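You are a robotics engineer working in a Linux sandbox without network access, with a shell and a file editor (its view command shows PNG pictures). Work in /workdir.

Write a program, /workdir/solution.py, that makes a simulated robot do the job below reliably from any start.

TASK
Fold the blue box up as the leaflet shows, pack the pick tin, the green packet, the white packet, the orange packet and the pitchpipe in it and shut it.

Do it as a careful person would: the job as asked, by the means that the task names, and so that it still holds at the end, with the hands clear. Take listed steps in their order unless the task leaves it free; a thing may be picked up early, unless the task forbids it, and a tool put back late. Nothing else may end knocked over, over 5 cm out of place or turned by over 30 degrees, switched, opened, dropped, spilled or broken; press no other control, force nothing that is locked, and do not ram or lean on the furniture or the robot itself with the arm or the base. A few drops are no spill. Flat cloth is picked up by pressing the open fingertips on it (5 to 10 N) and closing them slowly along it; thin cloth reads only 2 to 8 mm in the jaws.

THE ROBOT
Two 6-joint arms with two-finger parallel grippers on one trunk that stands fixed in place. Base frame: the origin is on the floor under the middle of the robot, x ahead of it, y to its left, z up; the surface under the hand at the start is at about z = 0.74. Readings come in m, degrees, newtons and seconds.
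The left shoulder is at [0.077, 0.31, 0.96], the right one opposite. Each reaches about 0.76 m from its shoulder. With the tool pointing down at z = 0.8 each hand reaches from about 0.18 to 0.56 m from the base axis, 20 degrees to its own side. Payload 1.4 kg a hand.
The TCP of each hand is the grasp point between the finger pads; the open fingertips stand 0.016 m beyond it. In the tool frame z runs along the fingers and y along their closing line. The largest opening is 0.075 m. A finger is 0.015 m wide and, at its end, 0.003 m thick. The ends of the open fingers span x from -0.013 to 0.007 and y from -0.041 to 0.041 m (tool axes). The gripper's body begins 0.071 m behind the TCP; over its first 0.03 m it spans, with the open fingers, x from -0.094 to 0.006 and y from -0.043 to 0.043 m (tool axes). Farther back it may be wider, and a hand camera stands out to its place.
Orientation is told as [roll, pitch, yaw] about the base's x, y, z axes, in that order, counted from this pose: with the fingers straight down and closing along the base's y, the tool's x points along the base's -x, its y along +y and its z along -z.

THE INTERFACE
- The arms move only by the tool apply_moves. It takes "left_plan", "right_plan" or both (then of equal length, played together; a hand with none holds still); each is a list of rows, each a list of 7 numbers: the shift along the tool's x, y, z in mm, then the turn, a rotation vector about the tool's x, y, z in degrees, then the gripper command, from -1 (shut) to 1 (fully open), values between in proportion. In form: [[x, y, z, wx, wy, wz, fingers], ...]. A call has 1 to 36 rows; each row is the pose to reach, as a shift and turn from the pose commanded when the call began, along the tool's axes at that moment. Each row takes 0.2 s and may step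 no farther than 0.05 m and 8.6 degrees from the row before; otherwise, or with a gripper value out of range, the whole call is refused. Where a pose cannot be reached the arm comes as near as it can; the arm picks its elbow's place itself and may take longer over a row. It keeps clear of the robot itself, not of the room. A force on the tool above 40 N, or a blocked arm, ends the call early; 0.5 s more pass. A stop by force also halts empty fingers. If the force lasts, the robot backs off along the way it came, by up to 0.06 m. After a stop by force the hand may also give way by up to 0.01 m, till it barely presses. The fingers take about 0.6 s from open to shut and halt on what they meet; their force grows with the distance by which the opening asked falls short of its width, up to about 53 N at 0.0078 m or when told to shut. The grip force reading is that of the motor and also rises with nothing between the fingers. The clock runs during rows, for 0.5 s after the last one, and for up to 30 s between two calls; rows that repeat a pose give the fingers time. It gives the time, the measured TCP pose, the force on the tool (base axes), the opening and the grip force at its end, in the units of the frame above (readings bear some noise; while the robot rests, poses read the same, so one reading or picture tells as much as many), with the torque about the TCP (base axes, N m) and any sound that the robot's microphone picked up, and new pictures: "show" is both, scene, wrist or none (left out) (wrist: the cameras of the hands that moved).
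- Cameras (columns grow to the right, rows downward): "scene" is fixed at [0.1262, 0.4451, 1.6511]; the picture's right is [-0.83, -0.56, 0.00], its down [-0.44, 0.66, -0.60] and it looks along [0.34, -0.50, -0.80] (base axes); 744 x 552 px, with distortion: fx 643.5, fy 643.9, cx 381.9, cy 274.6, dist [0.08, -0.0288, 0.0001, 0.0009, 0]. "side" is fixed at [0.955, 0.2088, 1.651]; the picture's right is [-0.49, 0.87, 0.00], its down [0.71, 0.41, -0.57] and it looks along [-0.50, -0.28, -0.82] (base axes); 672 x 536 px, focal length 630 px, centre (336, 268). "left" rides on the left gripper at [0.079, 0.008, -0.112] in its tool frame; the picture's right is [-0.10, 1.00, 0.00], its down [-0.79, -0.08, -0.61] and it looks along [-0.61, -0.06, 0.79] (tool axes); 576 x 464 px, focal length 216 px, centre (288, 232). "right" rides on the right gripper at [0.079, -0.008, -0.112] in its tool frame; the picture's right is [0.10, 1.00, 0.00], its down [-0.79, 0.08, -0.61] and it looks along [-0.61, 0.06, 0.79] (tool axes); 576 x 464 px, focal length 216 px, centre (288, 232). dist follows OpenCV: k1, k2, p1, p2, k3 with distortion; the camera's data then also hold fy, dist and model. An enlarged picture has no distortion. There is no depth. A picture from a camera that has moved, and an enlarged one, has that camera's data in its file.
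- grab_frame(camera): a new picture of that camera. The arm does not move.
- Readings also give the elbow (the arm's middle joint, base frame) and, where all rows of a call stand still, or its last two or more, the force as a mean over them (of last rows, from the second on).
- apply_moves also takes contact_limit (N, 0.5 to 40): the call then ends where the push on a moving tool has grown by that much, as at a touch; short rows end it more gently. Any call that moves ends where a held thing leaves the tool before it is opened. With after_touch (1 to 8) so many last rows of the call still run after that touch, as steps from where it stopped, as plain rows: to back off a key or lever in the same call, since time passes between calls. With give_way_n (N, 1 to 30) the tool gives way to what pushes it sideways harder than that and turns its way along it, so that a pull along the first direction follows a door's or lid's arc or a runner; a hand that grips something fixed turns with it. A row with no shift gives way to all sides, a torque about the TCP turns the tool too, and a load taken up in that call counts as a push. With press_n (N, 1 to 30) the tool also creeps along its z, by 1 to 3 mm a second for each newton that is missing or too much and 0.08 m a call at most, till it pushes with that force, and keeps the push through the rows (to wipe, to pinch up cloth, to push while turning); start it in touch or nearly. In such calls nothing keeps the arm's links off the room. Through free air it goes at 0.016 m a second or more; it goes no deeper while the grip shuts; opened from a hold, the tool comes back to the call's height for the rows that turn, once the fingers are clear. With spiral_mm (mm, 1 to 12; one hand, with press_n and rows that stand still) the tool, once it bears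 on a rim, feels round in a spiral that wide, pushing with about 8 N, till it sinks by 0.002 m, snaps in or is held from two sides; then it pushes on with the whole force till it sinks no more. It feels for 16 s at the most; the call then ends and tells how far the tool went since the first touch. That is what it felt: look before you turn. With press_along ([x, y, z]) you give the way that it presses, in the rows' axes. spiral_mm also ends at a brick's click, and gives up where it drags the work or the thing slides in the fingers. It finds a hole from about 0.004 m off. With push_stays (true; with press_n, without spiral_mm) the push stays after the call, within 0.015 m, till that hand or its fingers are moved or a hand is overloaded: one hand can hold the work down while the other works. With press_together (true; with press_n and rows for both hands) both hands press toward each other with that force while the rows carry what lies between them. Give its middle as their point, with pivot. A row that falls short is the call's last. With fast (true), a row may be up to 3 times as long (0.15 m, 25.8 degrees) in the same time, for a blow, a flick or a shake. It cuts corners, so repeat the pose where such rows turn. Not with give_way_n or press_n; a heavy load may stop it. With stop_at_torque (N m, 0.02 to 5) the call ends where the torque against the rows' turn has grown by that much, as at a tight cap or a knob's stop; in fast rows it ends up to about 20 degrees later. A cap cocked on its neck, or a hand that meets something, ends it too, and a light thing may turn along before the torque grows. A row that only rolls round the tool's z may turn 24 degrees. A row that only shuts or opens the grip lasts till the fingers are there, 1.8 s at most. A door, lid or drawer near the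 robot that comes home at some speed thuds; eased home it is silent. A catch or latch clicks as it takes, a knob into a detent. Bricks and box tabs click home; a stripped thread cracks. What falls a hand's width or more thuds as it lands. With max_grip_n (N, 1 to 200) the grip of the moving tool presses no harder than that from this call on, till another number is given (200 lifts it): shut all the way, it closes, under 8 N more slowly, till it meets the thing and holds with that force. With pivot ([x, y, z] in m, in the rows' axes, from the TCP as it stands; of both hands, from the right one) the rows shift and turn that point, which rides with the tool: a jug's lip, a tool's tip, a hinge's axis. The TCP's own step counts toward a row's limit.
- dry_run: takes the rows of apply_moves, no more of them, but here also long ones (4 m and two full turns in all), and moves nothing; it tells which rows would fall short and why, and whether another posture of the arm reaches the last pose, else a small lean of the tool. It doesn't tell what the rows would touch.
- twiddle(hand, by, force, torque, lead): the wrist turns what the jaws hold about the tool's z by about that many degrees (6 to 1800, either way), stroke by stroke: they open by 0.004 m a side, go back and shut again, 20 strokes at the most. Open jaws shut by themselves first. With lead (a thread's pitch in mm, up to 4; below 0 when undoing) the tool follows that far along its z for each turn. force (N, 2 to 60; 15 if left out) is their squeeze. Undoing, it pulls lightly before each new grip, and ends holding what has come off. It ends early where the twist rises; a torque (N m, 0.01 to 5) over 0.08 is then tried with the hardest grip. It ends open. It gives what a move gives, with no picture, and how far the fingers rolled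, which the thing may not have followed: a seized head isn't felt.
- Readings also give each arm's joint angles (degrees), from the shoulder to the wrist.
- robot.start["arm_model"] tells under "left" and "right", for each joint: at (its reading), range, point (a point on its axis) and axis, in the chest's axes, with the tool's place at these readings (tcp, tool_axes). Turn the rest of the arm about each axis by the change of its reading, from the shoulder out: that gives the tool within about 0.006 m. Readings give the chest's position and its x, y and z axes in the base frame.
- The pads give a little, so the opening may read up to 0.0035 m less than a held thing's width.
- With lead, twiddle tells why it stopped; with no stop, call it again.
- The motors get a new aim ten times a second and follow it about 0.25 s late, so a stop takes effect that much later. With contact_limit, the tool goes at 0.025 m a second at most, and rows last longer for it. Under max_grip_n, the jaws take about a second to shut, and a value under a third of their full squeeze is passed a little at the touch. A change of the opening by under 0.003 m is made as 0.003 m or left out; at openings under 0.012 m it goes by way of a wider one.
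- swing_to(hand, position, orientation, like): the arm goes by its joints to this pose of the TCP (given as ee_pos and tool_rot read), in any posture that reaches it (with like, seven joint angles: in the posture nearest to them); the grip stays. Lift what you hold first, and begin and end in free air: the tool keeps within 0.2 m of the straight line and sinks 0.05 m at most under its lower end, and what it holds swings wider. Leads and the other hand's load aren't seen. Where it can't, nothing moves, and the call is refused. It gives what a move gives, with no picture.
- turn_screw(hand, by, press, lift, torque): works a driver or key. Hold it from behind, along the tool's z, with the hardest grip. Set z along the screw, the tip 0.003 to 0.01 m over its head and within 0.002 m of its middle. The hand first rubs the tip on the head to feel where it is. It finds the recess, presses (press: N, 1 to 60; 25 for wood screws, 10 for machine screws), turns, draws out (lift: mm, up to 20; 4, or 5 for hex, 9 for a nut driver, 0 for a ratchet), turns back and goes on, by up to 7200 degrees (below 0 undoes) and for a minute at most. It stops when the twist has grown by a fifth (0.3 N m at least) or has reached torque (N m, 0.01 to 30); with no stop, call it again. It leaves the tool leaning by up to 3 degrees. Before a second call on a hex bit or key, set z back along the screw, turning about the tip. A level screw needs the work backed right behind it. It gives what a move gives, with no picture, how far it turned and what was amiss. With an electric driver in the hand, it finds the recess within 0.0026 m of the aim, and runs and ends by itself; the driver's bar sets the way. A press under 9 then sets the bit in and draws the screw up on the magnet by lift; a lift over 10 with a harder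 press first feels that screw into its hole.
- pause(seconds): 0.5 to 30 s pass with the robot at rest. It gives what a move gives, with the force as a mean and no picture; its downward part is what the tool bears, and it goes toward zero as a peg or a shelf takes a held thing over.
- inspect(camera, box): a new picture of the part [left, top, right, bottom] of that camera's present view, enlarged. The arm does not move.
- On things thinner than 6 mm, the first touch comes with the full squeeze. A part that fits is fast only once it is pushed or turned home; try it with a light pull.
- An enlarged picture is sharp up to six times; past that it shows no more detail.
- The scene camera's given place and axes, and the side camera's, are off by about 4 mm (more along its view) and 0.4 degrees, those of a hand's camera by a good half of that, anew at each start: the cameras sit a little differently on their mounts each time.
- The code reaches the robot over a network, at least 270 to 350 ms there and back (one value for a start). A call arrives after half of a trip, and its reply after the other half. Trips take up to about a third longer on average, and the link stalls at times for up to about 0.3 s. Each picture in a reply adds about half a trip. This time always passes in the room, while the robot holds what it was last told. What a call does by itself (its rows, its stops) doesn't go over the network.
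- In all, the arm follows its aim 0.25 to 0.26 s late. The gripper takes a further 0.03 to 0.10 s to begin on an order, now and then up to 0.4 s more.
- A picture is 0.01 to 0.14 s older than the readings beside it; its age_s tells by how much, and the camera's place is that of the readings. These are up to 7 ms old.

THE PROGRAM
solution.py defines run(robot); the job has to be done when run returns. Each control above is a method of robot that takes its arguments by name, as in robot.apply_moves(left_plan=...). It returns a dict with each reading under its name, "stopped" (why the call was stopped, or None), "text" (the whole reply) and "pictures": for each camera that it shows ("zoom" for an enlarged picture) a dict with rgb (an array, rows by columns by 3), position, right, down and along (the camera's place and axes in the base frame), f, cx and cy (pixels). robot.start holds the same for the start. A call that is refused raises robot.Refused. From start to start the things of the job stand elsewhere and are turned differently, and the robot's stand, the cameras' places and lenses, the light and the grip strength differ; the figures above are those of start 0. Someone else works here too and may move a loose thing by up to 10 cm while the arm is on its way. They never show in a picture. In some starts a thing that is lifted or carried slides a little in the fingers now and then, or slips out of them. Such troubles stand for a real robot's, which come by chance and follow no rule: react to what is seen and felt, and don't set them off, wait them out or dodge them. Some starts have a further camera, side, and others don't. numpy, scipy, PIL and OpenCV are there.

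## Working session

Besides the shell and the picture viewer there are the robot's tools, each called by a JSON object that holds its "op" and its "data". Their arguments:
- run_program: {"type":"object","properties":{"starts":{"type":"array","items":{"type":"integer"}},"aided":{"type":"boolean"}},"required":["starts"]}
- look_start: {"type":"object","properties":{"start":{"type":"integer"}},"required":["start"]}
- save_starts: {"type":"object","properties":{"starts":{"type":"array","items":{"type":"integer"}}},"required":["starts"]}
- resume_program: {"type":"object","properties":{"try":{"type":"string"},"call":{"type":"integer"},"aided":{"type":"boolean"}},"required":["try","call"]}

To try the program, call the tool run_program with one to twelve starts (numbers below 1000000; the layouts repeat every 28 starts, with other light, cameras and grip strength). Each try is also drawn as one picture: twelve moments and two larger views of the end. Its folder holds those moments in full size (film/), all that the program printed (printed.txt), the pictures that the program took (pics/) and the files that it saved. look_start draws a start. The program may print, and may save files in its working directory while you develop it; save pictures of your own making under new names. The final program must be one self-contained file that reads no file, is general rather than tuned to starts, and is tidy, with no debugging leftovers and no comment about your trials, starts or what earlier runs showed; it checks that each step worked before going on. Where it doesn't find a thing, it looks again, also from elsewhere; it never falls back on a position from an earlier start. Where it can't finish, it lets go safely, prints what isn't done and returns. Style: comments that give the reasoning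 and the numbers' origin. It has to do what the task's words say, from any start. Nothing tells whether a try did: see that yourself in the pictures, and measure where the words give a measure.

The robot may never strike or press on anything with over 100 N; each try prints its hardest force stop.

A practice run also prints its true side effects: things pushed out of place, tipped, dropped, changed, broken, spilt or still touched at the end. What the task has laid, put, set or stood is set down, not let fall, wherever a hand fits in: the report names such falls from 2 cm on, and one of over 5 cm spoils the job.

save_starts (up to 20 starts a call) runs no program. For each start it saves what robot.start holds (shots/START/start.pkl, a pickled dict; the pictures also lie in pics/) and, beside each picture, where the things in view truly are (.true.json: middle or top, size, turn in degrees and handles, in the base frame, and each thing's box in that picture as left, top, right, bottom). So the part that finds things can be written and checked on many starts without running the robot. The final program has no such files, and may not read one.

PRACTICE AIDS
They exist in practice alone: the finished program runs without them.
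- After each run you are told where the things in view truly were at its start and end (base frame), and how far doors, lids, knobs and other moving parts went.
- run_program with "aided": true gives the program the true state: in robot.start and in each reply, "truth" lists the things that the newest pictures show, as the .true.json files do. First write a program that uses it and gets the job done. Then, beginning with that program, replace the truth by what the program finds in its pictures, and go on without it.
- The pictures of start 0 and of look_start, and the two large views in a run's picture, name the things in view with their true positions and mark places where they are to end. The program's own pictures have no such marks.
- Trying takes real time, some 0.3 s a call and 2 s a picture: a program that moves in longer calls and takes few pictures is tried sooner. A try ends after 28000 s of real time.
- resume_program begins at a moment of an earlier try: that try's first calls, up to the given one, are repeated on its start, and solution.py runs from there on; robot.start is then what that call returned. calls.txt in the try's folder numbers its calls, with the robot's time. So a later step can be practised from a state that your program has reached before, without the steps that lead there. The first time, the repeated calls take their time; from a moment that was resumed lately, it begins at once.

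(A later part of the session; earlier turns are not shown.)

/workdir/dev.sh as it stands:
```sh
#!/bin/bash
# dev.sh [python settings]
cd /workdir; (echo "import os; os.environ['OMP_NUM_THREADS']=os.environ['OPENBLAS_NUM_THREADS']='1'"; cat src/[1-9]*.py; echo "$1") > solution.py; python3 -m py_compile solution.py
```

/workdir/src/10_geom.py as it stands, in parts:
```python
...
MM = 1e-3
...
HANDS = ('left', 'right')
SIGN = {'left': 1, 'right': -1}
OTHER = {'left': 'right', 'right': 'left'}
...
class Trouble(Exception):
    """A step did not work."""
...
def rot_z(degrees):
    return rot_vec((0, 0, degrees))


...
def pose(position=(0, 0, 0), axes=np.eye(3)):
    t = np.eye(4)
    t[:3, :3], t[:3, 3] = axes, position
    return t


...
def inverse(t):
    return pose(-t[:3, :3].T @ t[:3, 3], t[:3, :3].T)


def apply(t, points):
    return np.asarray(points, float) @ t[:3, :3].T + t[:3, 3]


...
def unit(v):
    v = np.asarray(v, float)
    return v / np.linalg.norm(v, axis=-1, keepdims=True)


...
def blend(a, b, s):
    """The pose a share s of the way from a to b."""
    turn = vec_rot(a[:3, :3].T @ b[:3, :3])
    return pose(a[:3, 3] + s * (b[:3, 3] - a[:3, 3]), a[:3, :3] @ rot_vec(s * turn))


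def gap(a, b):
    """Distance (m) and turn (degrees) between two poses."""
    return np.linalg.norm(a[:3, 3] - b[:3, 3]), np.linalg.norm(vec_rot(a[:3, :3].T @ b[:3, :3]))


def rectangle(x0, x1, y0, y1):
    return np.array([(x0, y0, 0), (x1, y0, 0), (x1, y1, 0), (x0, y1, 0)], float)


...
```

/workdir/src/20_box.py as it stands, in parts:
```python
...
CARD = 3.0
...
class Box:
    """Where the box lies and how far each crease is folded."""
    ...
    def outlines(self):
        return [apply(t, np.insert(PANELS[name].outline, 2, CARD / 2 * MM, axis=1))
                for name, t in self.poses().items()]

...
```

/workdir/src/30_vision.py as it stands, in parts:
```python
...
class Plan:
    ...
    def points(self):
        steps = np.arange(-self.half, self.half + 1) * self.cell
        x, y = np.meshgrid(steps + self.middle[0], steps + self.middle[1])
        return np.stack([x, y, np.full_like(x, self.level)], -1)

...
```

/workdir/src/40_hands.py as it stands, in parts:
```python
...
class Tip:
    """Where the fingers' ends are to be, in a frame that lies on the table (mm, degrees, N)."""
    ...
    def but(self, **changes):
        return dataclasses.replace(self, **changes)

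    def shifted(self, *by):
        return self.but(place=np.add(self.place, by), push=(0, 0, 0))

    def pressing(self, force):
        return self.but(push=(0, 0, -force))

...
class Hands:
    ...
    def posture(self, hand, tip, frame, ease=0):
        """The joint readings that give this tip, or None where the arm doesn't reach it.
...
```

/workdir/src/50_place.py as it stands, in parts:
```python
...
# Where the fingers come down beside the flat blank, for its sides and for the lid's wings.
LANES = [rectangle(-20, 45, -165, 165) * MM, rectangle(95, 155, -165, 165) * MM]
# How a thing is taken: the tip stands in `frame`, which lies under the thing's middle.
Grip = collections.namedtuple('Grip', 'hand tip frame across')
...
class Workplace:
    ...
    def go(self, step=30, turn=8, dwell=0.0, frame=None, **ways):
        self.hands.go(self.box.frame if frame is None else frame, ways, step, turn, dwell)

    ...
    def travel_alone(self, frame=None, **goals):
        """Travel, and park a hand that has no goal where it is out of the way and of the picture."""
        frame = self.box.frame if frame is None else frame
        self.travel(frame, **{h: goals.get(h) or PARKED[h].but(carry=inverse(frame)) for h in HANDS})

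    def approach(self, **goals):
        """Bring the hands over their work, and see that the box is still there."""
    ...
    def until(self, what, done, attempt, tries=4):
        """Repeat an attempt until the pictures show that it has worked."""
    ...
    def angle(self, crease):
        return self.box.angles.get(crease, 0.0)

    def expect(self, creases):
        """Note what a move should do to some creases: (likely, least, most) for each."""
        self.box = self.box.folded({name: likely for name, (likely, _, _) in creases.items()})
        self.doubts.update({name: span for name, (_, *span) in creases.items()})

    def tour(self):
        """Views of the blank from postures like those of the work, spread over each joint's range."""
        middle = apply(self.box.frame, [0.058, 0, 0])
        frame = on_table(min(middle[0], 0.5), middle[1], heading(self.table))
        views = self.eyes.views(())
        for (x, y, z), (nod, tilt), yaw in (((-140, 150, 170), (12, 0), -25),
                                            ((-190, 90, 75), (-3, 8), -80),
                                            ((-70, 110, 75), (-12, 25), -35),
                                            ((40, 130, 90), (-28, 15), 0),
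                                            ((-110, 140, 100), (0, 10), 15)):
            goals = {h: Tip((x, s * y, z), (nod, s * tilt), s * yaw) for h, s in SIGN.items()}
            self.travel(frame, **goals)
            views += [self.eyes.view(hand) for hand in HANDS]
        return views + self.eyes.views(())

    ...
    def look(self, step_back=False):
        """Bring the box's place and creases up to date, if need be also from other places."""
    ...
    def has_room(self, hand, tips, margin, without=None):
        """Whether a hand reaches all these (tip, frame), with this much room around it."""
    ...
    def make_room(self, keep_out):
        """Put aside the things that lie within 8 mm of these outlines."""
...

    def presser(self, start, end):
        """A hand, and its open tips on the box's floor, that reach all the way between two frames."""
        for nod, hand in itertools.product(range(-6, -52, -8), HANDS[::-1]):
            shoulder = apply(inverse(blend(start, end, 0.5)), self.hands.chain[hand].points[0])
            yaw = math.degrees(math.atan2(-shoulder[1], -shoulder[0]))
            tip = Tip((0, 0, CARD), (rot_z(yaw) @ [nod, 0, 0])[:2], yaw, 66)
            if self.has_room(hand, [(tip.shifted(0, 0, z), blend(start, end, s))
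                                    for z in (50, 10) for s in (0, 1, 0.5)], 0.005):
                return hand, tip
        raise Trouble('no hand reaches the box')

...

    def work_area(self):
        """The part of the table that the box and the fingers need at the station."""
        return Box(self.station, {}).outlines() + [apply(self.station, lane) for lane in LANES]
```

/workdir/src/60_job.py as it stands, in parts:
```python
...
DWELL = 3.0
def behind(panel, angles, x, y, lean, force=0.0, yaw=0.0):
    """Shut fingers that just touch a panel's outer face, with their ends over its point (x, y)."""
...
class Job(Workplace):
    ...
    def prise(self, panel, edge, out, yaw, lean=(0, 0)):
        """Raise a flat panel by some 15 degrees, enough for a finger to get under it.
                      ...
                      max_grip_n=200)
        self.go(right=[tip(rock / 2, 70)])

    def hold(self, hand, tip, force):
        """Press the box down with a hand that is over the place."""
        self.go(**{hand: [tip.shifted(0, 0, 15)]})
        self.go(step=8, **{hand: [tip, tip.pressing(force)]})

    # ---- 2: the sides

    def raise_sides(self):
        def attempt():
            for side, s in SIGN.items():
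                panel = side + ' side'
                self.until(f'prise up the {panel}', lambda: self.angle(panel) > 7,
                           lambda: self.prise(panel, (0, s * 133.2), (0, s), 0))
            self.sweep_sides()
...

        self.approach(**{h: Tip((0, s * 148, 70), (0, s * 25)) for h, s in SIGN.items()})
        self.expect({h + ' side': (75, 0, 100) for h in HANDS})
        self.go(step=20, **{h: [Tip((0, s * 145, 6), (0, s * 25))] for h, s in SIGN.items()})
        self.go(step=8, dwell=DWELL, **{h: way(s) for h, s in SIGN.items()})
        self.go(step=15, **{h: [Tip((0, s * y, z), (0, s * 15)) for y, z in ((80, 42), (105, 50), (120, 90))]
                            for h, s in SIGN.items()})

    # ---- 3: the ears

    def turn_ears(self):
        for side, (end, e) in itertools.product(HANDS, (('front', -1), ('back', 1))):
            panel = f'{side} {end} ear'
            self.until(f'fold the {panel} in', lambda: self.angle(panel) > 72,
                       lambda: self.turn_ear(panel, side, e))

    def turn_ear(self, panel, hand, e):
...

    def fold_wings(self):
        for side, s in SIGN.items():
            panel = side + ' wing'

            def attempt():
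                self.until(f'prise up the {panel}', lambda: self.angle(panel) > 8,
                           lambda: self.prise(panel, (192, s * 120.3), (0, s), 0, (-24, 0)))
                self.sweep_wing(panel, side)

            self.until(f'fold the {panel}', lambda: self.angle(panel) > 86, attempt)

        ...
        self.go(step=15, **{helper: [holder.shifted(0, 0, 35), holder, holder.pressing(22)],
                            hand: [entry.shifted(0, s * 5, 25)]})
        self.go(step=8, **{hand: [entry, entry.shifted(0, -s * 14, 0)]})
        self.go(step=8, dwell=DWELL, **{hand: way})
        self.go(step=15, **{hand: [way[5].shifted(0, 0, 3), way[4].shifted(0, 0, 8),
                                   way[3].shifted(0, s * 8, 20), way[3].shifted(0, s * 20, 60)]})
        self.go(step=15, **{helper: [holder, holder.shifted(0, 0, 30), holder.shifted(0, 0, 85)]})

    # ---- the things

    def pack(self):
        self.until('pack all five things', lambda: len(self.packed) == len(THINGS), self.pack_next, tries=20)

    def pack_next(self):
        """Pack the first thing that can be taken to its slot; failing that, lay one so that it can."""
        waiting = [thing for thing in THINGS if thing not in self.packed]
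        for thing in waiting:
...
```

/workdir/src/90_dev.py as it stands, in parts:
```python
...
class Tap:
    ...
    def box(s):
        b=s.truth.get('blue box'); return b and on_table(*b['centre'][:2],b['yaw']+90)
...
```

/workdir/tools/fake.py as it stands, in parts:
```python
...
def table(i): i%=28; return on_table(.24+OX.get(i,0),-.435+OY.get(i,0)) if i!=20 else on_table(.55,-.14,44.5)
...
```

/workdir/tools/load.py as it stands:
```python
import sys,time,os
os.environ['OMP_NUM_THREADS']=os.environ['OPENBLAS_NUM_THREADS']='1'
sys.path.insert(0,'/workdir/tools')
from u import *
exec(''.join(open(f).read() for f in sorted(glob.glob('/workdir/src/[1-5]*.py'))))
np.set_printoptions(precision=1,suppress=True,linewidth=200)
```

{"op": "run_program", "data": {"starts": [1,2,4,10], "aided": true}}

```text
start 1: the program ran to its end; ended at 161 s after 133 calls; force stops 0; side effects: none; picture: runs/062_start1/film.png
truly, at the start (base frame, m): blue box middle [0.332, -0.197, 0.741], turned -80.0 degrees; pick tin middle [0.269, 0.066, 0.748], turned 121.0 degrees; blue box inside top [0.334, -0.197, 0.743], turned -80.0 degrees; green packet middle [0.493, 0.144, 0.749], turned -139.0 degrees; white packet middle [0.403, 0.044, 0.748], turned -158.0 degrees; orange packet middle [0.582, -0.375, 0.75], turned -44.0 degrees; pitchpipe middle [0.342, -0.407, 0.748], turned 11.0 degrees; hand brush middle [0.355, 0.335, 0.889], turned -88.0 degrees; blue box right side middle [0.351, -0.306, 0.741], turned to 0.0 degrees (shut 90.0, open 0.0); blue box front wall middle [0.238, -0.214, 0.741], turned to -0.0 degrees (shut 90.0, open 0.0); blue box right front ear middle [0.255, -0.322, 0.741], turned to -0.0 degrees (shut 90.0, open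 0.0); blue box wall top middle [0.212, -0.218, 0.741], turned to -0.0 degrees (shut 90.0, open 0.0); blue box inner wall middle [0.186, -0.223, 0.741], turned to -0.0 degrees (shut 90.0, open 0.0); blue box back wall middle [0.426, -0.181, 0.741], turned to -0.0 degrees (shut 90.0, open 0.0); blue box right back ear middle [0.444, -0.289, 0.741], turned to 0.0 degrees (shut 90.0, open 0.0); sponge middle [0.352, 0.625, 0.866]
truly, at the end (base frame, m): blue box middle [0.426, -0.107, 0.741], turned -86.0 degrees; pick tin middle [0.269, 0.066, 0.748], turned 121.0 degrees; blue box inside top [0.428, -0.107, 0.743], turned -86.0 degrees; green packet middle [0.493, 0.144, 0.749], turned -139.0 degrees; white packet middle [0.364, 0.104, 0.748], turned -156.0 degrees; orange packet middle [0.582, -0.375, 0.75], turned -44.0 degrees; pitchpipe middle [0.342, -0.407, 0.748], turned 11.0 degrees; blue box back wall middle [0.521, -0.1, 0.742], turned to 0.0 degrees (shut 90.0, open 0.0); blue box right side middle [0.434, -0.217, 0.742], turned to 0.4 degrees (shut 90.0, open 0.0); blue box left side middle [0.418, 0.003, 0.742], turned to 0.2 degrees (shut 90.0, open 0.0); blue box right back ear middle [0.528, -0.21, 0.742], turned to 0.4 degrees (shut 90.0, open 0.0); blue box left back ear middle [0.513, 0.01, 0.742], turned to 0.2 degrees (shut 90.0, open 0.0); blue box front wall middle [0.331, -0.113, 0.742], turned to 0.1 degrees (shut 90.0, open 0.0); hand brush middle [0.355, 0.335, 0.889], turned -88.0 degrees; blue box lid middle [0.611, -0.094, 0.742], turned to -0.0 degrees (shut 90.0, open 0.0); blue box wall top middle [0.304, -0.115, 0.742], turned to -0.0 degrees (shut 90.0, open 0.0)
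truly, parts that move: blue box right side turns from 90 (shut) to 0 (open) degrees: 0 at the start, 0 to 0.4 on the way, 0.4 at the end; blue box front wall turns from 90 (shut) to 0 (open) degrees: -0 at the start, -0 to 0.2 on the way, 0.1 at the end; blue box right front ear turns from 90 (shut) to 0 (open) degrees: -0 at the start, -0 to -0 on the way, 0 at the end; blue box wall top turns from 90 (shut) to 0 (open) degrees: -0 at the start, -0 to -0 on the way, -0 at the end; blue box inner wall turns from 90 (shut) to 0 (open) degrees: -0 at the start, -0 to -0 on the way, -0 at the end; blue box back wall turns from 90 (shut) to 0 (open) degrees: -0 at the start, -0 to 0.1 on the way, 0 at the end; blue box right back ear turns from 90 (shut) to 0 (open) degrees: 0 at the start, 0 to 0.4 on the way, 0.4 at the end; blue box left front ear turns from 90 (shut) to 0 (open) degrees: -0 at the start, -0 to -0 on the way, -0 at the end
NOT DONE lay_out: the box does not come to its place

start 2: the program ran to its end; ended at 234 s after 184 calls; force stops 0; side effects: none; picture: runs/062_start2/film.png
truly, at the start (base frame, m): blue box middle [0.457, -0.178, 0.741], turned -120.0 degrees; pick tin middle [0.551, -0.007, 0.748], turned -179.0 degrees; blue box inside top [0.458, -0.179, 0.743], turned -120.0 degrees; green packet middle [0.338, 0.058, 0.749], turned 90.0 degrees; white packet middle [0.659, 0.038, 0.748], turned -165.0 degrees; orange packet middle [0.352, -0.345, 0.75], turned -32.0 degrees; pitchpipe middle [0.517, -0.411, 0.748], turned 57.0 degrees; blue box right front ear middle [0.317, -0.224, 0.741], turned to -0.0 degrees (shut 90.0, open 0.0); blue box right side middle [0.401, -0.273, 0.741], turned to 0.0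 degrees (shut 90.0, open 0.0); blue box front wall middle [0.375, -0.13, 0.741], turned to -0.0 degrees (shut 90.0, open 0.0); blue box wall top middle [0.352, -0.116, 0.741], turned to -0.0 degrees (shut 90.0, open 0.0); blue box right back ear middle [0.483, -0.321, 0.741], turned to 0.0 degrees (shut 90.0, open 0.0); blue box inner wall middle [0.329, -0.103, 0.741], turned to 0.0 degrees (shut 90.0, open 0.0); blue box left front ear middle [0.429, -0.034, 0.741], turned to -0.0 degrees (shut 90.0, open 0.0); blue box back wall middle [0.539, -0.227, 0.741], turned to -0.0 degrees (shut 90.0, open 0.0); hand brush middle [0.455, 0.335, 0.889], turned -88.0 degrees
truly, at the end (base frame, m): blue box middle [0.42, -0.103, 0.741], turned -119.0 degrees; pick tin middle [0.513, 0.112, 0.748], turned 180.0 degrees; blue box inside top [0.421, -0.104, 0.743], turned -119.0 degrees; green packet middle [0.352, 0.092, 0.749], turned 93.0 degrees; white packet middle [0.661, 0.078, 0.748], turned -164.0 degrees; orange packet middle [0.352, -0.345, 0.75], turned -32.0 degrees; pitchpipe middle [0.517, -0.411, 0.748], turned 57.0 degrees; blue box back wall middle [0.503, -0.149, 0.742], turned to 0.0 degrees (shut 90.0, open 0.0); blue box left side middle [0.473, -0.007, 0.742], turned to 0.3 degrees (shut 90.0, open 0.0); blue box left back ear middle [0.556, -0.052, 0.742], turned to 0.4 degrees (shut 90.0, open 0.0); blue box right side middle [0.367, -0.2, 0.742], turned to 0.5 degrees (shut 90.0, open 0.0); blue box right back ear middle [0.45, -0.245, 0.742], turned to 0.3 degrees (shut 90.0, open 0.0); blue box front wall middle [0.336, -0.057, 0.742], turned to 0.2 degrees (shut 90.0, open 0.0); blue box lid middle [0.582, -0.192, 0.742], turned to -0.0 degrees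 (shut 90.0, open 0.0); blue box wall top middle [0.313, -0.044, 0.742], turned to -0.1 degrees (shut 90.0, open 0.0); blue box left front ear middle [0.387, 0.04, 0.742], turned to 0.2 degrees (shut 90.0, open 0.0)
truly, parts that move: blue box right front ear turns from 90 (shut) to 0 (open) degrees: -0 at the start, -0 to 0.3 on the way, 0.3 at the end; blue box right side turns from 90 (shut) to 0 (open) degrees: 0 at the start, 0 to 0.5 on the way, 0.5 at the end; blue box front wall turns from 90 (shut) to 0 (open) degrees: -0 at the start, -0 to 0.4 on the way, 0.2 at the end; blue box wall top turns from 90 (shut) to 0 (open) degrees: -0 at the start, -0.1 to -0 on the way, -0.1 at the end; blue box right back ear turns from 90 (shut) to 0 (open) degrees: 0 at the start, 0 to 0.3 on the way, 0.3 at the end; blue box inner wall turns from 90 (shut) to 0 (open) degrees: 0 at the start, 0 to 0 on the way, -0 at the end; blue box left front ear turns from 90 (shut) to 0 (open) degrees: -0 at the start, -0 to 0.2 on the way, 0.2 at the end; blue box back wall turns from 90 (shut) to 0 (open) degrees: -0 at the start, -0 to 0.2 on the way, 0 at the end
NOT DONE lay_out: the box does not come to its place

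start 4: the program ran to its end; ended at 23 s after 13 calls; force stops 0; side effects: none; picture: runs/062_start4/film.png
truly, at the start (base frame, m): blue box middle [0.386, -0.065, 0.741], turned -100.0 degrees; pick tin middle [0.33, 0.201, 0.748], turned -133.0 degrees; blue box inside top [0.388, -0.065, 0.743], turned -100.0 degrees; green packet middle [0.545, 0.166, 0.749], turned 96.0 degrees; white packet middle [0.426, 0.125, 0.748], turned -156.0 degrees; orange packet middle [0.357, -0.264, 0.75], turned 94.0 degrees; pitchpipe middle [0.432, -0.356, 0.748], turned 138.0 degrees; hand brush middle [0.405, 0.385, 0.889], turned -88.0 degrees; blue box right side middle [0.368, -0.173, 0.741], turned to 0.0 degrees (shut 90.0, open 0.0); blue box right front ear middle [0.272, -0.157, 0.741], turned to -0.0 degrees (shut 90.0, open 0.0); blue box right back ear middle [0.461, -0.189, 0.741], turned to 0.0 degrees (shut 90.0, open 0.0); blue box front wall middle [0.292, -0.049, 0.741], turned to -0.0 degrees (shut 90.0, open 0.0); blue box wall top middle [0.266, -0.044, 0.741], turned to -0.0 degrees (shut 90.0, open 0.0); blue box back wall middle [0.48, -0.081, 0.741], turned to -0.0 degrees (shut 90.0, open 0.0); blue box inner wall middle [0.24, -0.04, 0.741], turned to -0.0 degrees (shut 90.0, open 0.0); blue box right lid wing middle [0.555, -0.195, 0.741], turned to 0.0 degrees (shut 90.0, open 0.0)
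truly, at the end (base frame, m): blue box middle [0.386, -0.065, 0.741], turned -100.0 degrees; pick tin middle [0.33, 0.201, 0.748], turned -133.0 degrees; blue box inside top [0.388, -0.065, 0.743], turned -100.0 degrees; green packet middle [0.545, 0.166, 0.749], turned 96.0 degrees; white packet middle [0.426, 0.125, 0.748], turned -156.0 degrees; orange packet middle [0.357, -0.264, 0.75], turned 94.0 degrees; pitchpipe middle [0.432, -0.356, 0.748], turned 138.0 degrees; blue box right front ear middle [0.272, -0.157, 0.741], turned to -0.0 degrees (shut 90.0, open 0.0); blue box inner wall middle [0.24, -0.04, 0.741], turned to -0.0 degrees (shut 90.0, open 0.0); blue box wall top middle [0.266, -0.044, 0.741], turned to -0.0 degrees (shut 90.0, open 0.0); blue box front wall middle [0.292, -0.049, 0.741], turned to -0.0 degrees (shut 90.0, open 0.0); blue box left front ear middle [0.309, 0.06, 0.741], turned to -0.0 degrees (shut 90.0, open 0.0); blue box right side middle [0.368, -0.173, 0.741], turned to 0.0 degrees (shut 90.0, open 0.0); blue box left side middle [0.405, 0.044, 0.741], turned to 0.0 degrees (shut 90.0, open 0.0); blue box right back ear middle [0.461, -0.189, 0.741], turned to 0.0 degrees (shut 90.0, open 0.0); blue box back wall middle [0.48, -0.081, 0.741], turned to -0.0 degrees (shut 90.0, open 0.0)
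truly, parts that move: blue box right side turns from 90 (shut) to 0 (open) degrees: 0 at the start, 0 to 0 on the way, 0 at the end; blue box right front ear turns from 90 (shut) to 0 (open) degrees: -0 at the start, -0 to -0 on the way, -0 at the end; blue box right back ear turns from 90 (shut) to 0 (open) degrees: 0 at the start, 0 to 0 on the way, 0 at the end; blue box front wall turns from 90 (shut) to 0 (open) degrees: -0 at the start, -0 to -0 on the way, -0 at the end; blue box wall top turns from 90 (shut) to 0 (open) degrees: -0 at the start, -0 to -0 on the way, -0 at the end; blue box back wall turns from 90 (shut) to 0 (open) degrees: -0 at the start, -0 to -0 on the way, -0 at the end; blue box inner wall turns from 90 (shut) to 0 (open) degrees: -0 at the start, -0 to -0 on the way, -0 at the end; blue box right lid wing turns from 90 (shut) to 0 (open) degrees: 0 at the start, 0 to 0 on the way, 0 at the end
NOT DONE survey: out of reach

start 10: the program ran to its end; ended at 361 s after 282 calls; force stops 0; side effects: none; picture: runs/062_start10/film.png
truly, at the start (base frame, m): blue box middle [0.426, -0.097, 0.741], turned -89.0 degrees; pick tin middle [0.482, 0.156, 0.748], turned 23.0 degrees; blue box inside top [0.428, -0.097, 0.743], turned -89.0 degrees; green packet middle [0.315, 0.168, 0.749], turned -18.0 degrees; white packet middle [0.358, 0.085, 0.748], turned 4.0 degrees; orange packet middle [0.334, -0.267, 0.75], turned -6.0 degrees; pitchpipe middle [0.527, -0.336, 0.748], turned 12.0 degrees; blue box right front ear middle [0.331, -0.209, 0.741], turned to -0.0 degrees (shut 90.0, open 0.0); blue box right side middle [0.428, -0.207, 0.741], turned to 0.0 degrees (shut 90.0, open 0.0); blue box front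 wall middle [0.331, -0.098, 0.741], turned to -0.0 degrees (shut 90.0, open 0.0); blue box wall top middle [0.304, -0.099, 0.741], turned to -0.0 degrees (shut 90.0, open 0.0); blue box inner wall middle [0.277, -0.1, 0.741], turned to 0.0 degrees (shut 90.0, open 0.0); blue box left front ear middle [0.326, 0.011, 0.741], turned to -0.0 degrees (shut 90.0, open 0.0); blue box right back ear middle [0.523, -0.205, 0.741], turned to 0.0 degrees (shut 90.0, open 0.0); blue box left side middle [0.424, 0.014, 0.741], turned to 0.0 degrees (shut 90.0, open 0.0); blue box back wall middle [0.521, -0.095, 0.741], turned to -0.0 degrees (shut 90.0, open 0.0)
truly, at the end (base frame, m): blue box middle [0.424, -0.079, 0.741], turned -86.0 degrees; pick tin middle [0.482, 0.156, 0.748], turned 23.0 degrees; blue box inside top [0.425, -0.079, 0.743], turned -86.0 degrees; green packet middle [0.315, 0.168, 0.749], turned -18.0 degrees; white packet middle [0.358, 0.085, 0.748], turned 4.0 degrees; orange packet middle [0.335, -0.305, 0.75], turned -5.0 degrees; pitchpipe middle [0.527, -0.336, 0.748], turned 12.0 degrees; blue box back wall middle [0.519, -0.072, 0.742], turned to 0.0 degrees (shut 90.0, open 0.0); blue box right side middle [0.431, -0.169, 0.765], turned to 79.3 degrees (shut 90.0, open 0.0); blue box right back ear middle [0.525, -0.163, 0.764], turned to -1.1 degrees (shut 90.0, open 0.0); blue box left side middle [0.416, 0.029, 0.752], turned to 26.8 degrees (shut 90.0, open 0.0); blue box left back ear middle [0.51, 0.036, 0.752], turned to 0.0 degrees (shut 90.0, open 0.0); blue box front wall middle [0.329, -0.086, 0.742], turned to 0.1 degrees (shut 90.0, open 0.0); blue box right front ear middle [0.333, -0.177, 0.765], turned to -1.1 degrees (shut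 90.0, open 0.0); blue box lid middle [0.609, -0.065, 0.742], turned to -0.1 degrees (shut 90.0, open 0.0); blue box wall top middle [0.302, -0.088, 0.742], turned to -0.0 degrees (shut 90.0, open 0.0)
truly, parts that move: blue box right front ear turns from 90 (shut) to 0 (open) degrees: -0 at the start, -10.9 to 0.2 on the way, -1.1 at the end; blue box right side turns from 90 (shut) to 0 (open) degrees: 0 at the start, 0 to 141.5 on the way, 79.3 at the end; blue box front wall turns from 90 (shut) to 0 (open) degrees: -0 at the start, -0 to 0.4 on the way, 0.1 at the end; blue box wall top turns from 90 (shut) to 0 (open) degrees: -0 at the start, -0 to -0 on the way, -0 at the end; blue box inner wall turns from 90 (shut) to 0 (open) degrees: 0 at the start, 0 to 0 on the way, -0 at the end; blue box left front ear turns from 90 (shut) to 0 (open) degrees: -0 at the start, -0.1 to -0 on the way, -0.1 at the end; blue box right back ear turns from 90 (shut) to 0 (open) degrees: 0 at the start, -11.2 to 0.1 on the way, -1.1 at the end; blue box left side turns from 90 (shut) to 0 (open) degrees: 0 at the start, 0 to 44.7 on the way, 26.8 at the end
NOT DONE raise_sides: could not fold the sides up
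```

```bash
cd /workdir && sed -n 8,52p runs/062_start2/log.txt | cut -c1-150 | grep -v "carry:" | head -40; echo; tail -6 runs/062_start4/log.txt | cut -c1-330
```

```text
66 settle:1261 r(39,1,76)w66F(1,1,1) box(-0,0,1)-0/0 
69 LOOK settle:1262 3p 0.2s 826/804 e(-0,-0)-0.0
70 drag:1231 r(40,-1,18)w66F(-1,0,2) box(-0,-0,1)-0/0 
71 drag:1232 r(38,-0,5)w66F(3,2,16) box(-0,-0,1)-0/0 
72 drag:1235 r(-8,54,8)w65F(7,-5,21) box(-48,34,1)1/0 
73 drag:1235 r(-24,62,9)w65F(9,-3,22) box(-63,42,1)1/0 
74 drag:1235 r(-30,67,9)w65F(7,-6,23) box(-69,46,1)1/0 
75 drag:1240 r(-27,65,59)w66F(0,-1,-1) box(-69,46,1)1/0 
78 LOOK settle:1266 3p 0.4s 798/774 e(0,-1)-0.7
83 settle:1261 r(41,-0,73)w66F(-3,-3,1) box(0,-1,1)-1/0 
86 LOOK settle:1262 3p 0.2s 803/781 e(0,-0)-0.7
87 drag:1231 r(41,-2,16)w66F(-2,-3,2) box(0,-0,1)-1/0 
88 drag:1232 r(39,-1,5)w66F(3,2,19) box(0,-0,1)-1/0 

10 tour:1043 l(-146,57,74)w0F(2,-3,-1) r(-108,-124,83)w0F(-1,-1,0) box(-9,12,1)-1/0 right hand out of reach, approached as far as the arm can: row 9 (row 9: the arm would meet the othe
SURVEY table [ 253. -449.] 0.5 box [393. -78.] -9 bias [-8.9 11.7] pick :-- green:-- white:-- orang:-- pitch:-- off {'left': ([0., 0., 0., 0., 0., 0.]), 'right': ([0., 0., 0., 0., 0., 0.])}
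>> NOT DONE survey: out of reach
11 let_go:1004 l(-146,57,74)w16F(2,-2,-1) box(-0,0,1)-1/0 
12 let_go:1004 r(-108,-125,83)w16F(2,2,0) box(-0,0,1)-1/0 
13 rise:917 l(-145,57,116)w16F(-1,0,-3) r(-108,-126,115)w16F(0,-1,-2) box(-0,0,1)-1/0 
```

```bash
cd /workdir && sed -n '/END survey/,$p' runs/062_start10/log.txt | cut -c1-170 | head -75
```

```text
>> END survey call 23 t=27 real=37 cpu=6
24 settle:1261 r(39,1,75)w66F(2,1,0) box(0,0,1)0/0 
27 LOOK settle:1262 3p 0.2s 773/762 e(1,-1)0.3
28 drag:1231 r(40,1,17)w66F(0,-1,2) box(1,-1,1)0/0 
29 drag:1232 r(39,0,3)w66F(3,3,14) box(1,-1,1)0/0 
30 drag:1235 r(37,4,4)w66F(0,-7,17) box(1,-1,1)0/0 
31 drag:1235 r(36,10,5)w65F(0,-8,15) box(-0,4,1)0/0 
32 drag:1235 r(35,15,5)w65F(-1,-8,16) box(-1,9,1)0/0 
33 drag:1235 r(35,16,4)w65F(-2,-8,16) box(-1,10,1)0/0 
34 drag:1235 r(35,16,4)w66F(-4,-7,15) box(-1,11,1)0/0 
35 drag:1235 r(36,16,5)w66F(-5,-8,14) box(-1,11,1)0/0 
36 drag:1240 r(36,15,60)w66F(-1,0,-2) box(-2,12,1)0/0 
39 LOOK settle:1266 3p 0.2s 727/719 e(0,-0)-0.0
>> END lay_out call 39 t=51 real=62 cpu=7
40 prise:1315 r(2,103,71)w72F(-6,-5,0) box(0,-0,1)-0/0 
43 LOOK prise:1315 3p 0.2s 719/696 e(0,-0)0.0
44 prise:1317 r(2,104,10)w72F(-6,-6,1) box(0,-0,1)0/0 
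45 prise:1318 r(-1,103,3)w72F(5,-1,17) box(0,-0,1)0/0 
46 prise:1319 r(-1,110,1)w51F(4,4,14) box(0,1,1)0/0 
47 prise:1325 r(-1,105,8)w50F(1,3,24) box(0,1,1)0/0 ls:22 
48 prise:1325 r(1,103,13)w42F(-2,2,20) box(-0,-2,1)0/0 ls:33 
49 prise:1329 r(1,110,28)w72F(0,0,-1) box(1,-10,2)1/0 ls:13 
50 prise:1331 r(1,103,80)w72F(-1,-1,0) box(1,-10,2)1/0 
53 LOOK until:1018 3p 0.2s 728/707 e(0,-1)0.2 ls:14(13)
54 prise:1315 r(-1,-101,68)w72F(5,1,-1) box(0,-1,2)0/0 
57 LOOK prise:1315 3p 0.2s 749/743 e(-0,-0)0.1
>> Could not prise up the right side (the box has been moved); looking again.
58 let_go:1004 box(-0,-0,2)0/0 
59 let_go:1004 r(-2,-100,68)w75F(4,1,0) box(-0,-0,2)0/0 
60 rise:917 r(-1,-100,115)w75F(1,-1,-2) box(-0,-0,2)0/0 
63 LOOK until:1018 3p 0.2s 850/832 e(0,-0)0.1
64 settle:1261 r(38,0,76)w66F(-5,-3,0) box(0,-0,2)0/0 
67 LOOK settle:1262 3p 0.2s 755/754 e(0,-0)0.2
68 drag:1231 r(40,1,19)w66F(3,1,1) box(0,-0,2)0/0 
69 drag:1232 r(38,-1,3)w66F(4,3,12) box(0,-0,1)0/0 
70 drag:1235 r(36,3,4)w65F(-3,-6,12) box(0,-0,1)0/0 
71 drag:1235 r(36,6,4)w65F(-3,-8,14) box(0,2,1)0/0 
72 drag:1235 r(36,12,5)w65F(-1,-6,12) box(1,7,1)0/0 
73 drag:1235 r(37,14,4)w65F(-5,-7,12) box(1,9,1)0/0 
74 drag:1235 r(37,14,4)w65F(-7,-8,13) box(1,9,1)0/0 
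75 drag:1235 r(39,17,4)w66F(-7,-7,11) box(2,13,1)0/0 
76 drag:1240 r(38,15,63)w66F(1,0,-3) box(2,14,1)0/0 
79 LOOK settle:1266 3p 0.2s 727/726 e(0,0)0.1
80 prise:1315 r(-1,-104,71)w72F(2,1,0) box(0,0,1)0/0 
83 LOOK prise:1315 3p 0.2s 762/759 e(-0,1)0.1
84 prise:1317 r(2,-103,12)w72F(-1,1,2) box(-0,1,1)0/0 
85 prise:1318 r(1,-106,2)w71F(6,4,14) box(-0,1,1)0/0 
86 prise:1319 r(0,-111,1)w46F(5,-1,12) box(-0,-2,1)1/0 
87 prise:1325 r(-1,-108,8)w45F(0,-2,17) box(-0,-2,1)1/0 rs:20 
88 prise:1325 r(-1,-105,14)w42F(1,-3,15) box(-0,-2,1)0/0 rs:34 
89 prise:1329 r(0,-113,30)w72F(4,2,-2) box(-1,1,2)0/0 rs:12 
90 prise:1331 r(-1,-102,81)w72F(-2,-1,-1) box(-1,1,2)0/0 
93 LOOK until:1018 3p 0.2s 786/785 e(0,0)0.3 rs:12(12)
94 sweep_sides:1363 l(-2,149,70)w0F(0,1,2) r(2,-150,74)w0F(-1,1,1) box(0,0,2)0/0 
98 LOOK sweep_sides:1363 4p 0.2s 1108/1064 e(-0,0)0.3
99 sweep_sides:1365 l(-3,147,5)w0F(-1,0,2) r(2,-147,9)w0F(-4,0,1) box(-0,0,2)0/0 
100 sweep_sides:1366 l(-13,92,24)w0F(-2,15,10) r(-5,-76,28)w0F(1,-8,5) box(-4,-23,1)1/0 rs:142 ls:45 rbe:-11 rfe:-11 
101 sweep_sides:1367 l(-3,121,84)w0F(-1,-1,-2) r(0,-120,90)w0F(-2,1,-1) box(-0,-27,2)0/0 rs:80 ls:27 rbe:-1 rfe:-1 
105 LOOK until:1018 4p 1.1s 900/861 e(-0,0)0.2 ls:27(27) rs:78(80)
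106 settle:1261 r(40,0,77)w66F(3,1,0) box(-0,0,2)0/0 
109 LOOK settle:1262 3p 0.2s 728/719 e(0,0)0.2
110 drag:1231 r(41,1,19)w66F(-1,0,2) box(0,0,2)0/0 
111 drag:1232 r(39,-0,3)w66F(2,1,12) box(0,0,1)0/0 
112 drag:1235 r(35,11,5)w66F(-2,-7,13) box(-1,8,1)0/0 
113 drag:1235 r(34,24,5)w66F(-4,-8,12) box(-3,20,1)0/0 
114 drag:1235 r(34,26,5)w66F(-5,-8,13) box(-3,22,1)0/0 
115 drag:1235 r(35,28,5)w66F(-5,-8,13) box(-2,23,1)0/0 
116 drag:1235 r(37,31,4)w66F(-8,-6,8) box(-1,27,1)0/0 
117 drag:1235 r(38,32,4)w66F(-8,-7,11) box(0,29,1)0/0 
118 drag:1240 r(39,32,62)w66F(1,-1,-3) box(0,29,1)0/0 
121 LOOK settle:1266 3p 0.2s 667/664 e(1,-0)0.7
122 sweep_sides:1363 l(-3,149,68)w0F(-2,0,2) r(1,-150,73)w0F(0,-1,2) box(1,-0,1)1/0 
126 LOOK sweep_sides:1363 4p 0.2s 1093/1034 e(-0,0)0.7
127 sweep_sides:1365 l(-3,147,4)w0F(-2,2,1) r(2,-147,10)w0F(-1,-1,1) box(-0,0,1)1/0 
128 sweep_sides:1366 l(-8,55,23)w0F(-3,3,1) r(-2,-52,30)w0F(-2,0,2) box(3,-49,2)4/0 
```

```bash
cd /workdir && grep -o "row 9.*" runs/062_start4/log.txt | head -2; python3 - <<'E'
p='src/50_place.py'; s=open(p).read()
a=s.index("    def presser(self, start, end)"); b=s.index("    def work_area")
s=s[:a]+'''    def nodded(self, hand, tip, end):
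        """The tip, nodded just enough for the hand to follow the box to this frame, or None."""
        frames = [blend(self.box.frame, end, share) for share in (0, 1, 0.5)]
        for nod in (*range(-10, -52, -8), 4):
            tip = tip.but(lean=(rot_z(tip.yaw) @ [nod, 0, 0])[:2])
            if (all(self.hands.posture(hand, tip, frame) is not None for frame in frames)
                    and self.has_room(hand, [(tip.shifted(0, 0, 40), frame) for frame in frames], 0.005)):
                return tip
        return None

    def reach_for_box(self, tips):
        """Bring hands over the box. Tells whether it is still where it was."""
        before = self.box.frame
        self.travel_alone(**{h: tip.shifted(0, 0, 55) for h, tip in tips.items()})
        self.look()
        return gap(before, self.box.frame)[0] < 0.012

    def drag(self, end):
        """Press on the flat blank with both hands and take it along: the fingers grip card better
        than the table does. Its friction holds the soft arms back, so their aims run ahead by what
        the fingers still lack; before these lift, the aims are brought back to where they are."""
        def lag(hand):
            return (tips[hand].place - apply(inverse(end), self.hands.tip(hand)[:3, 3]) / MM) * [1, 1, 0]

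        def presser(hand, point):
            x, y, _ = point - apply(inverse(halfway), self.hands.chain[hand].points[0]) / MM
            return self.nodded(hand, Tip(point, yaw=math.degrees(math.atan2(y, x))), end)

        halfway = blend(self.box.frame, end, 0.5)
        pairs = [np.array(pair)[::order] for pair in PRESS_POINTS for order in (1, -1)]
        for pair in sorted(pairs, key=lambda pair: unit(pair[1] - pair[0]) @ halfway[1, :3])[:3]:
            tips = {hand: presser(hand, point) for hand, point in zip(HANDS, pair)}
            if all(tips.values()):
                break
        else:
            raise Trouble('the hands do not reach the blank')
        if not self.reach_for_box(tips):
            return
        self.go(step=12, **{h: [tip.shifted(0, 0, 12), tip, tip.pressing(9)] for h, tip in tips.items()})
        self.box, lead = Box(end, self.box.angles), {h: np.zeros(3) for h in HANDS}
        for _ in range(5):
            self.go(step=15, turn=5, **{h: [tips[h].shifted(*lead[h]).pressing(9)] for h in HANDS})
            if all(np.linalg.norm(lag(h)) < 4 for h in HANDS):
                break
            lead = {h: (lead[h] + 1.2 * lag(h)).clip(-25, 25) for h in HANDS}
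        tips = {h: tips[h].shifted(*-lag(h)) for h in HANDS}
        self.go(**{h: [tip.pressing(9), tip, tip.shifted(0, 0, 8), tip.shifted(0, 0, 70)]
                   for h, tip in tips.items()})

    def tow(self, end):
        """Pinch a standing side and lead the box over the table by it."""
        for hand in HANDS[::-1]:
            pinch = self.nodded(hand, Tip((0, SIGN[hand] * 90, 18), width=44), end)
            if pinch and self.angle(hand + ' side') > 55:
                break
        else:
            raise Trouble('no hand reaches a side of the box')
        if not self.reach_for_box({hand: pinch}):
            return
        shut = pinch.but(width=0).shifted(0, -SIGN[hand] * 3.5, 0)
        self.go(step=15, dwell=0.4, **{hand: [pinch, shut]})
        self.box = Box(end, self.box.angles)
        self.go(step=15, turn=5, dwell=0.4, **{hand: [shut.shifted(0, 0, 1)]})
        self.go(**{hand: [pinch, pinch.shifted(0, 0, 55)]})

    def misplaced(self, strictness=1.0):
        shift, turn = gap(self.box.frame, self.station)
        return max(shift / 0.022, turn / 8) * strictness > 1

    def settle(self, strictness=1.0):
        """Bring the box to its station, and the things out of its way."""
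        for _ in range(8):
            if not self.misplaced(strictness):
                return
            strictness = 2.0
            # It is turned about a point near the blank's middle, where it sweeps least table.
            pivot = pose((0.05, 0, 0))
            start, goal = self.box.frame @ pivot, self.station @ pivot
            strokes = math.ceil(gap(start, goal)[1] / 50 + 0.01)
            way = [blend(start, goal, k / (10 * strokes)) @ inverse(pivot) for k in range(10 * strokes + 1)]
            self.make_room([o for frame in way for o in Box(frame, self.box.angles).outlines()]
                           + self.work_area())
            standing = max(self.angle(h + ' side') for h in HANDS) > 55
            (self.tow if standing else self.drag)(way[10])
            self.look(step_back=True)
        raise Trouble('the box does not come to its place')

'''+s[b:]
s=s.replace('''# How a thing is taken''','''# Pairs of points on the flat blank, far enough apart for two fingers to turn it against friction.
PRESS_POINTS = [((0, 112, CARD), (0, -112, CARD)), ((-95, 0, CARD), (150, 0, CARD)),
                ((-90, 108, CARD), (90, -108, CARD)), ((90, 108, CARD), (-90, -108, CARD))]
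# How a thing is taken''')
s=s.replace('''        return Box(self.station, {}).outlines() + [apply(self.station, lane) for lane in LANES]''','''        outlines = Box(self.station, self.box.angles).outlines()
        return outlines + [apply(self.station, lane) for panel, lane in LANES.items()
                           if min(self.angle(f'{h} {panel}') for h in HANDS) < 60]''')
s=s.replace("LANES = [rectangle(-20, 45, -165, 165) * MM, rectangle(95, 155, -165, 165) * MM]","LANES = {'side': rectangle(-20, 45, -165, 165) * MM, 'wing': rectangle(95, 155, -165, 165) * MM}")
s=s.replace("((-190, 90, 75), (-3, 8), -80)","((-190, 112, 75), (-3, 8), -80)")
open(p,'w').write(s)

p='src/60_job.py'; s=open(p).read()
a=s.index("    # ---- 2: the sides"); b=s.index("    # ---- 3: the ears")
s=s[:a]+'''    def fold_up(self, panel, x, edge, nod, furthest, enough):
        """Fold a side or a wing, whose free edge lies at y = ±edge, until it rests at `enough`."""
        hand = panel.split()[0]

        def attempt():
            self.until(f'prise up the {panel}', lambda: self.angle(panel) > 8,
                       lambda: self.prise(panel, (x, SIGN[hand] * edge), (0, SIGN[hand]), 0, (nod, 0)))
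            self.sweep(panel, hand, x, edge, nod, furthest)

        self.until(f'fold the {panel}', lambda: self.angle(panel) > enough, attempt)

    def sweep(self, panel, hand, x, edge, nod, furthest):
        """One hand presses the card to the table, and the other takes the raised panel over.

        The card's edge clings to a finger's flank and won't slide along it, so the tip follows an
        arc that keeps the edge 10 mm up the flank. The crease's resistance grows with its angle."""
        s, helper = SIGN[hand], OTHER[hand]

        def tip(angle):
            lean = np.interp(angle, (45, 85, 135, 160), (30, 24, 12, 10))
            below = 10 * math.sin(math.radians(min(90, lean + angle)))
            touch = behind(panel, {panel: angle}, x, s * (edge - below), (nod, s * lean), angle / 16)
            return touch.but(place=np.maximum(touch.place, (-np.inf, -np.inf, 4)))

        now = self.angle(panel)
        entry, holder = tip(now).shifted(0, s * 12, 0), Tip((x, -s * 12, CARD), (nod - 4, -s * 27))
        self.approach(**{hand: entry.shifted(0, s * 10, 75), helper: holder.shifted(0, 0, 80)})
        self.expect({panel: (0.58 * furthest, 0, 120)})
        self.go(step=15, **{helper: [holder.shifted(0, 0, 35), holder, holder.pressing(22)],
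                            hand: [entry.shifted(0, s * 5, 25)]})
        self.go(step=8, dwell=DWELL, **{hand: [entry, *map(tip, np.arange(now, furthest, 18)), tip(furthest)]})
        self.go(step=15, **{hand: [tip(furthest - 25).shifted(0, 0, 3), tip(furthest - 50).shifted(0, 0, 8),
                                   tip(80).shifted(0, s * 8, 20), tip(80).shifted(0, s * 20, 55)]})
        self.go(step=15, **{helper: [holder, holder.shifted(0, 0, 30), holder.shifted(0, 0, 85)]})

    # ---- 2: the sides

    def raise_sides(self):
        for side in HANDS:  # at 140 degrees their ears meet the flat end walls
            self.fold_up(side + ' side', 0, 133.2, 0, 140, 62)

'''+s[b:]
a=s.index("    def fold_wings"); b=s.index("    # ---- the things")
s=s[:a]+'''    def fold_wings(self):
        for side in HANDS:
            self.fold_up(side + ' wing', 192, 120.3, -24, 160, 86)

'''+s[b:]
open(p,'w').write(s)
E
(timeout 500 python3 tools/fake.py '[1,2,3,6,8,13,12]' > /tmp/f1 2>&1 & timeout 500 python3 tools/fake.py '[11,14,18,22,26,27]' > /tmp/f2 2>&1; wait; cat /tmp/f1 /tmp/f2 | sed 's/[0-9]* calls [0-9]* looks//; s/sweep.ease left:-6//' | cut -c1-200); ./dev.sh "STOP=None"
```

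```text
row 9 (row 9: the arm would meet the othe
1 -0.05 -0.05 547s  cpu 3 white:72 pick :120 | 
2 0.05 -0.05 595s  cpu 6 pick :126 green:45 white:40 white:261 | 
3 0.05 0 581s  cpu 6 white:45 pick :122 white:221 pitch:301 | 
6 0 0 578s  cpu 5 green:60 white:40 pick :172 white:260 | 
8 0 -0.1 619s  cpu 7 pick :126 green:72 pick :100 green:234 white:72 | carry*/brush:6 sweep/brush:4 
13 0 -0.1 565s  cpu 5 green:20 green:57 | carry*/brush:7 carry/brush:2 sweep/brush:4 
12 0 0 669s  cpu 11 orang:40 pick :NO white:28 orang:72 pitch:63 pick :300 pick :243 green:100 | 
11 0 -0.05 560s  cpu 5 pick :241 orang:146 | 
14 -0.05 -0.05 564s  cpu 5 white:100 pick :146 green:82 | carry/brush:6
18 0 0 573s  cpu 5 white:28 orang:63 white:241 | carry*/brush:4 carry/brush:5
22 0 0 555s  cpu 5 green:234 orang:301 | 
26 0.05 -0.05 588s  cpu 7 green:40 pick :89 green:134 white:267 | 
27 -0.05 -0.1 577s  cpu 6 green:144 white:80 orang:102 |  carry*/brush:5 carry/brush:-4
```

```bash
cd /workdir && sed -i 's/(45, 85, 135, 160), (30, 24, 12, 10)/(45, 85, 135, 160), (26, 23, 12, 10)/' src/60_job.py && ./dev.sh "STOP=None"; cat > tools/lg.sh <<'E'
#!/bin/bash
# lg.sh run from to : condensed log
f=/workdir/runs/$1/log.txt
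if [ -z "$2" ]; then grep -a "^>>\|LOOK until\|FAILED\|stopped\|reach" $f | sed 's/LOOK until:[0-9]* //; s/ real=.*//; s/[0-9]p [0-9.]*s //' | cut -c1-170; else awk -v a=$2 -v b=$3 '{if($1+0>0)n=$1+0; if(n>=a&&n<=b)print}' $f | cut -c1-${4:-170}; fi
E
chmod +x tools/lg.sh
```

```text
(no output)
```

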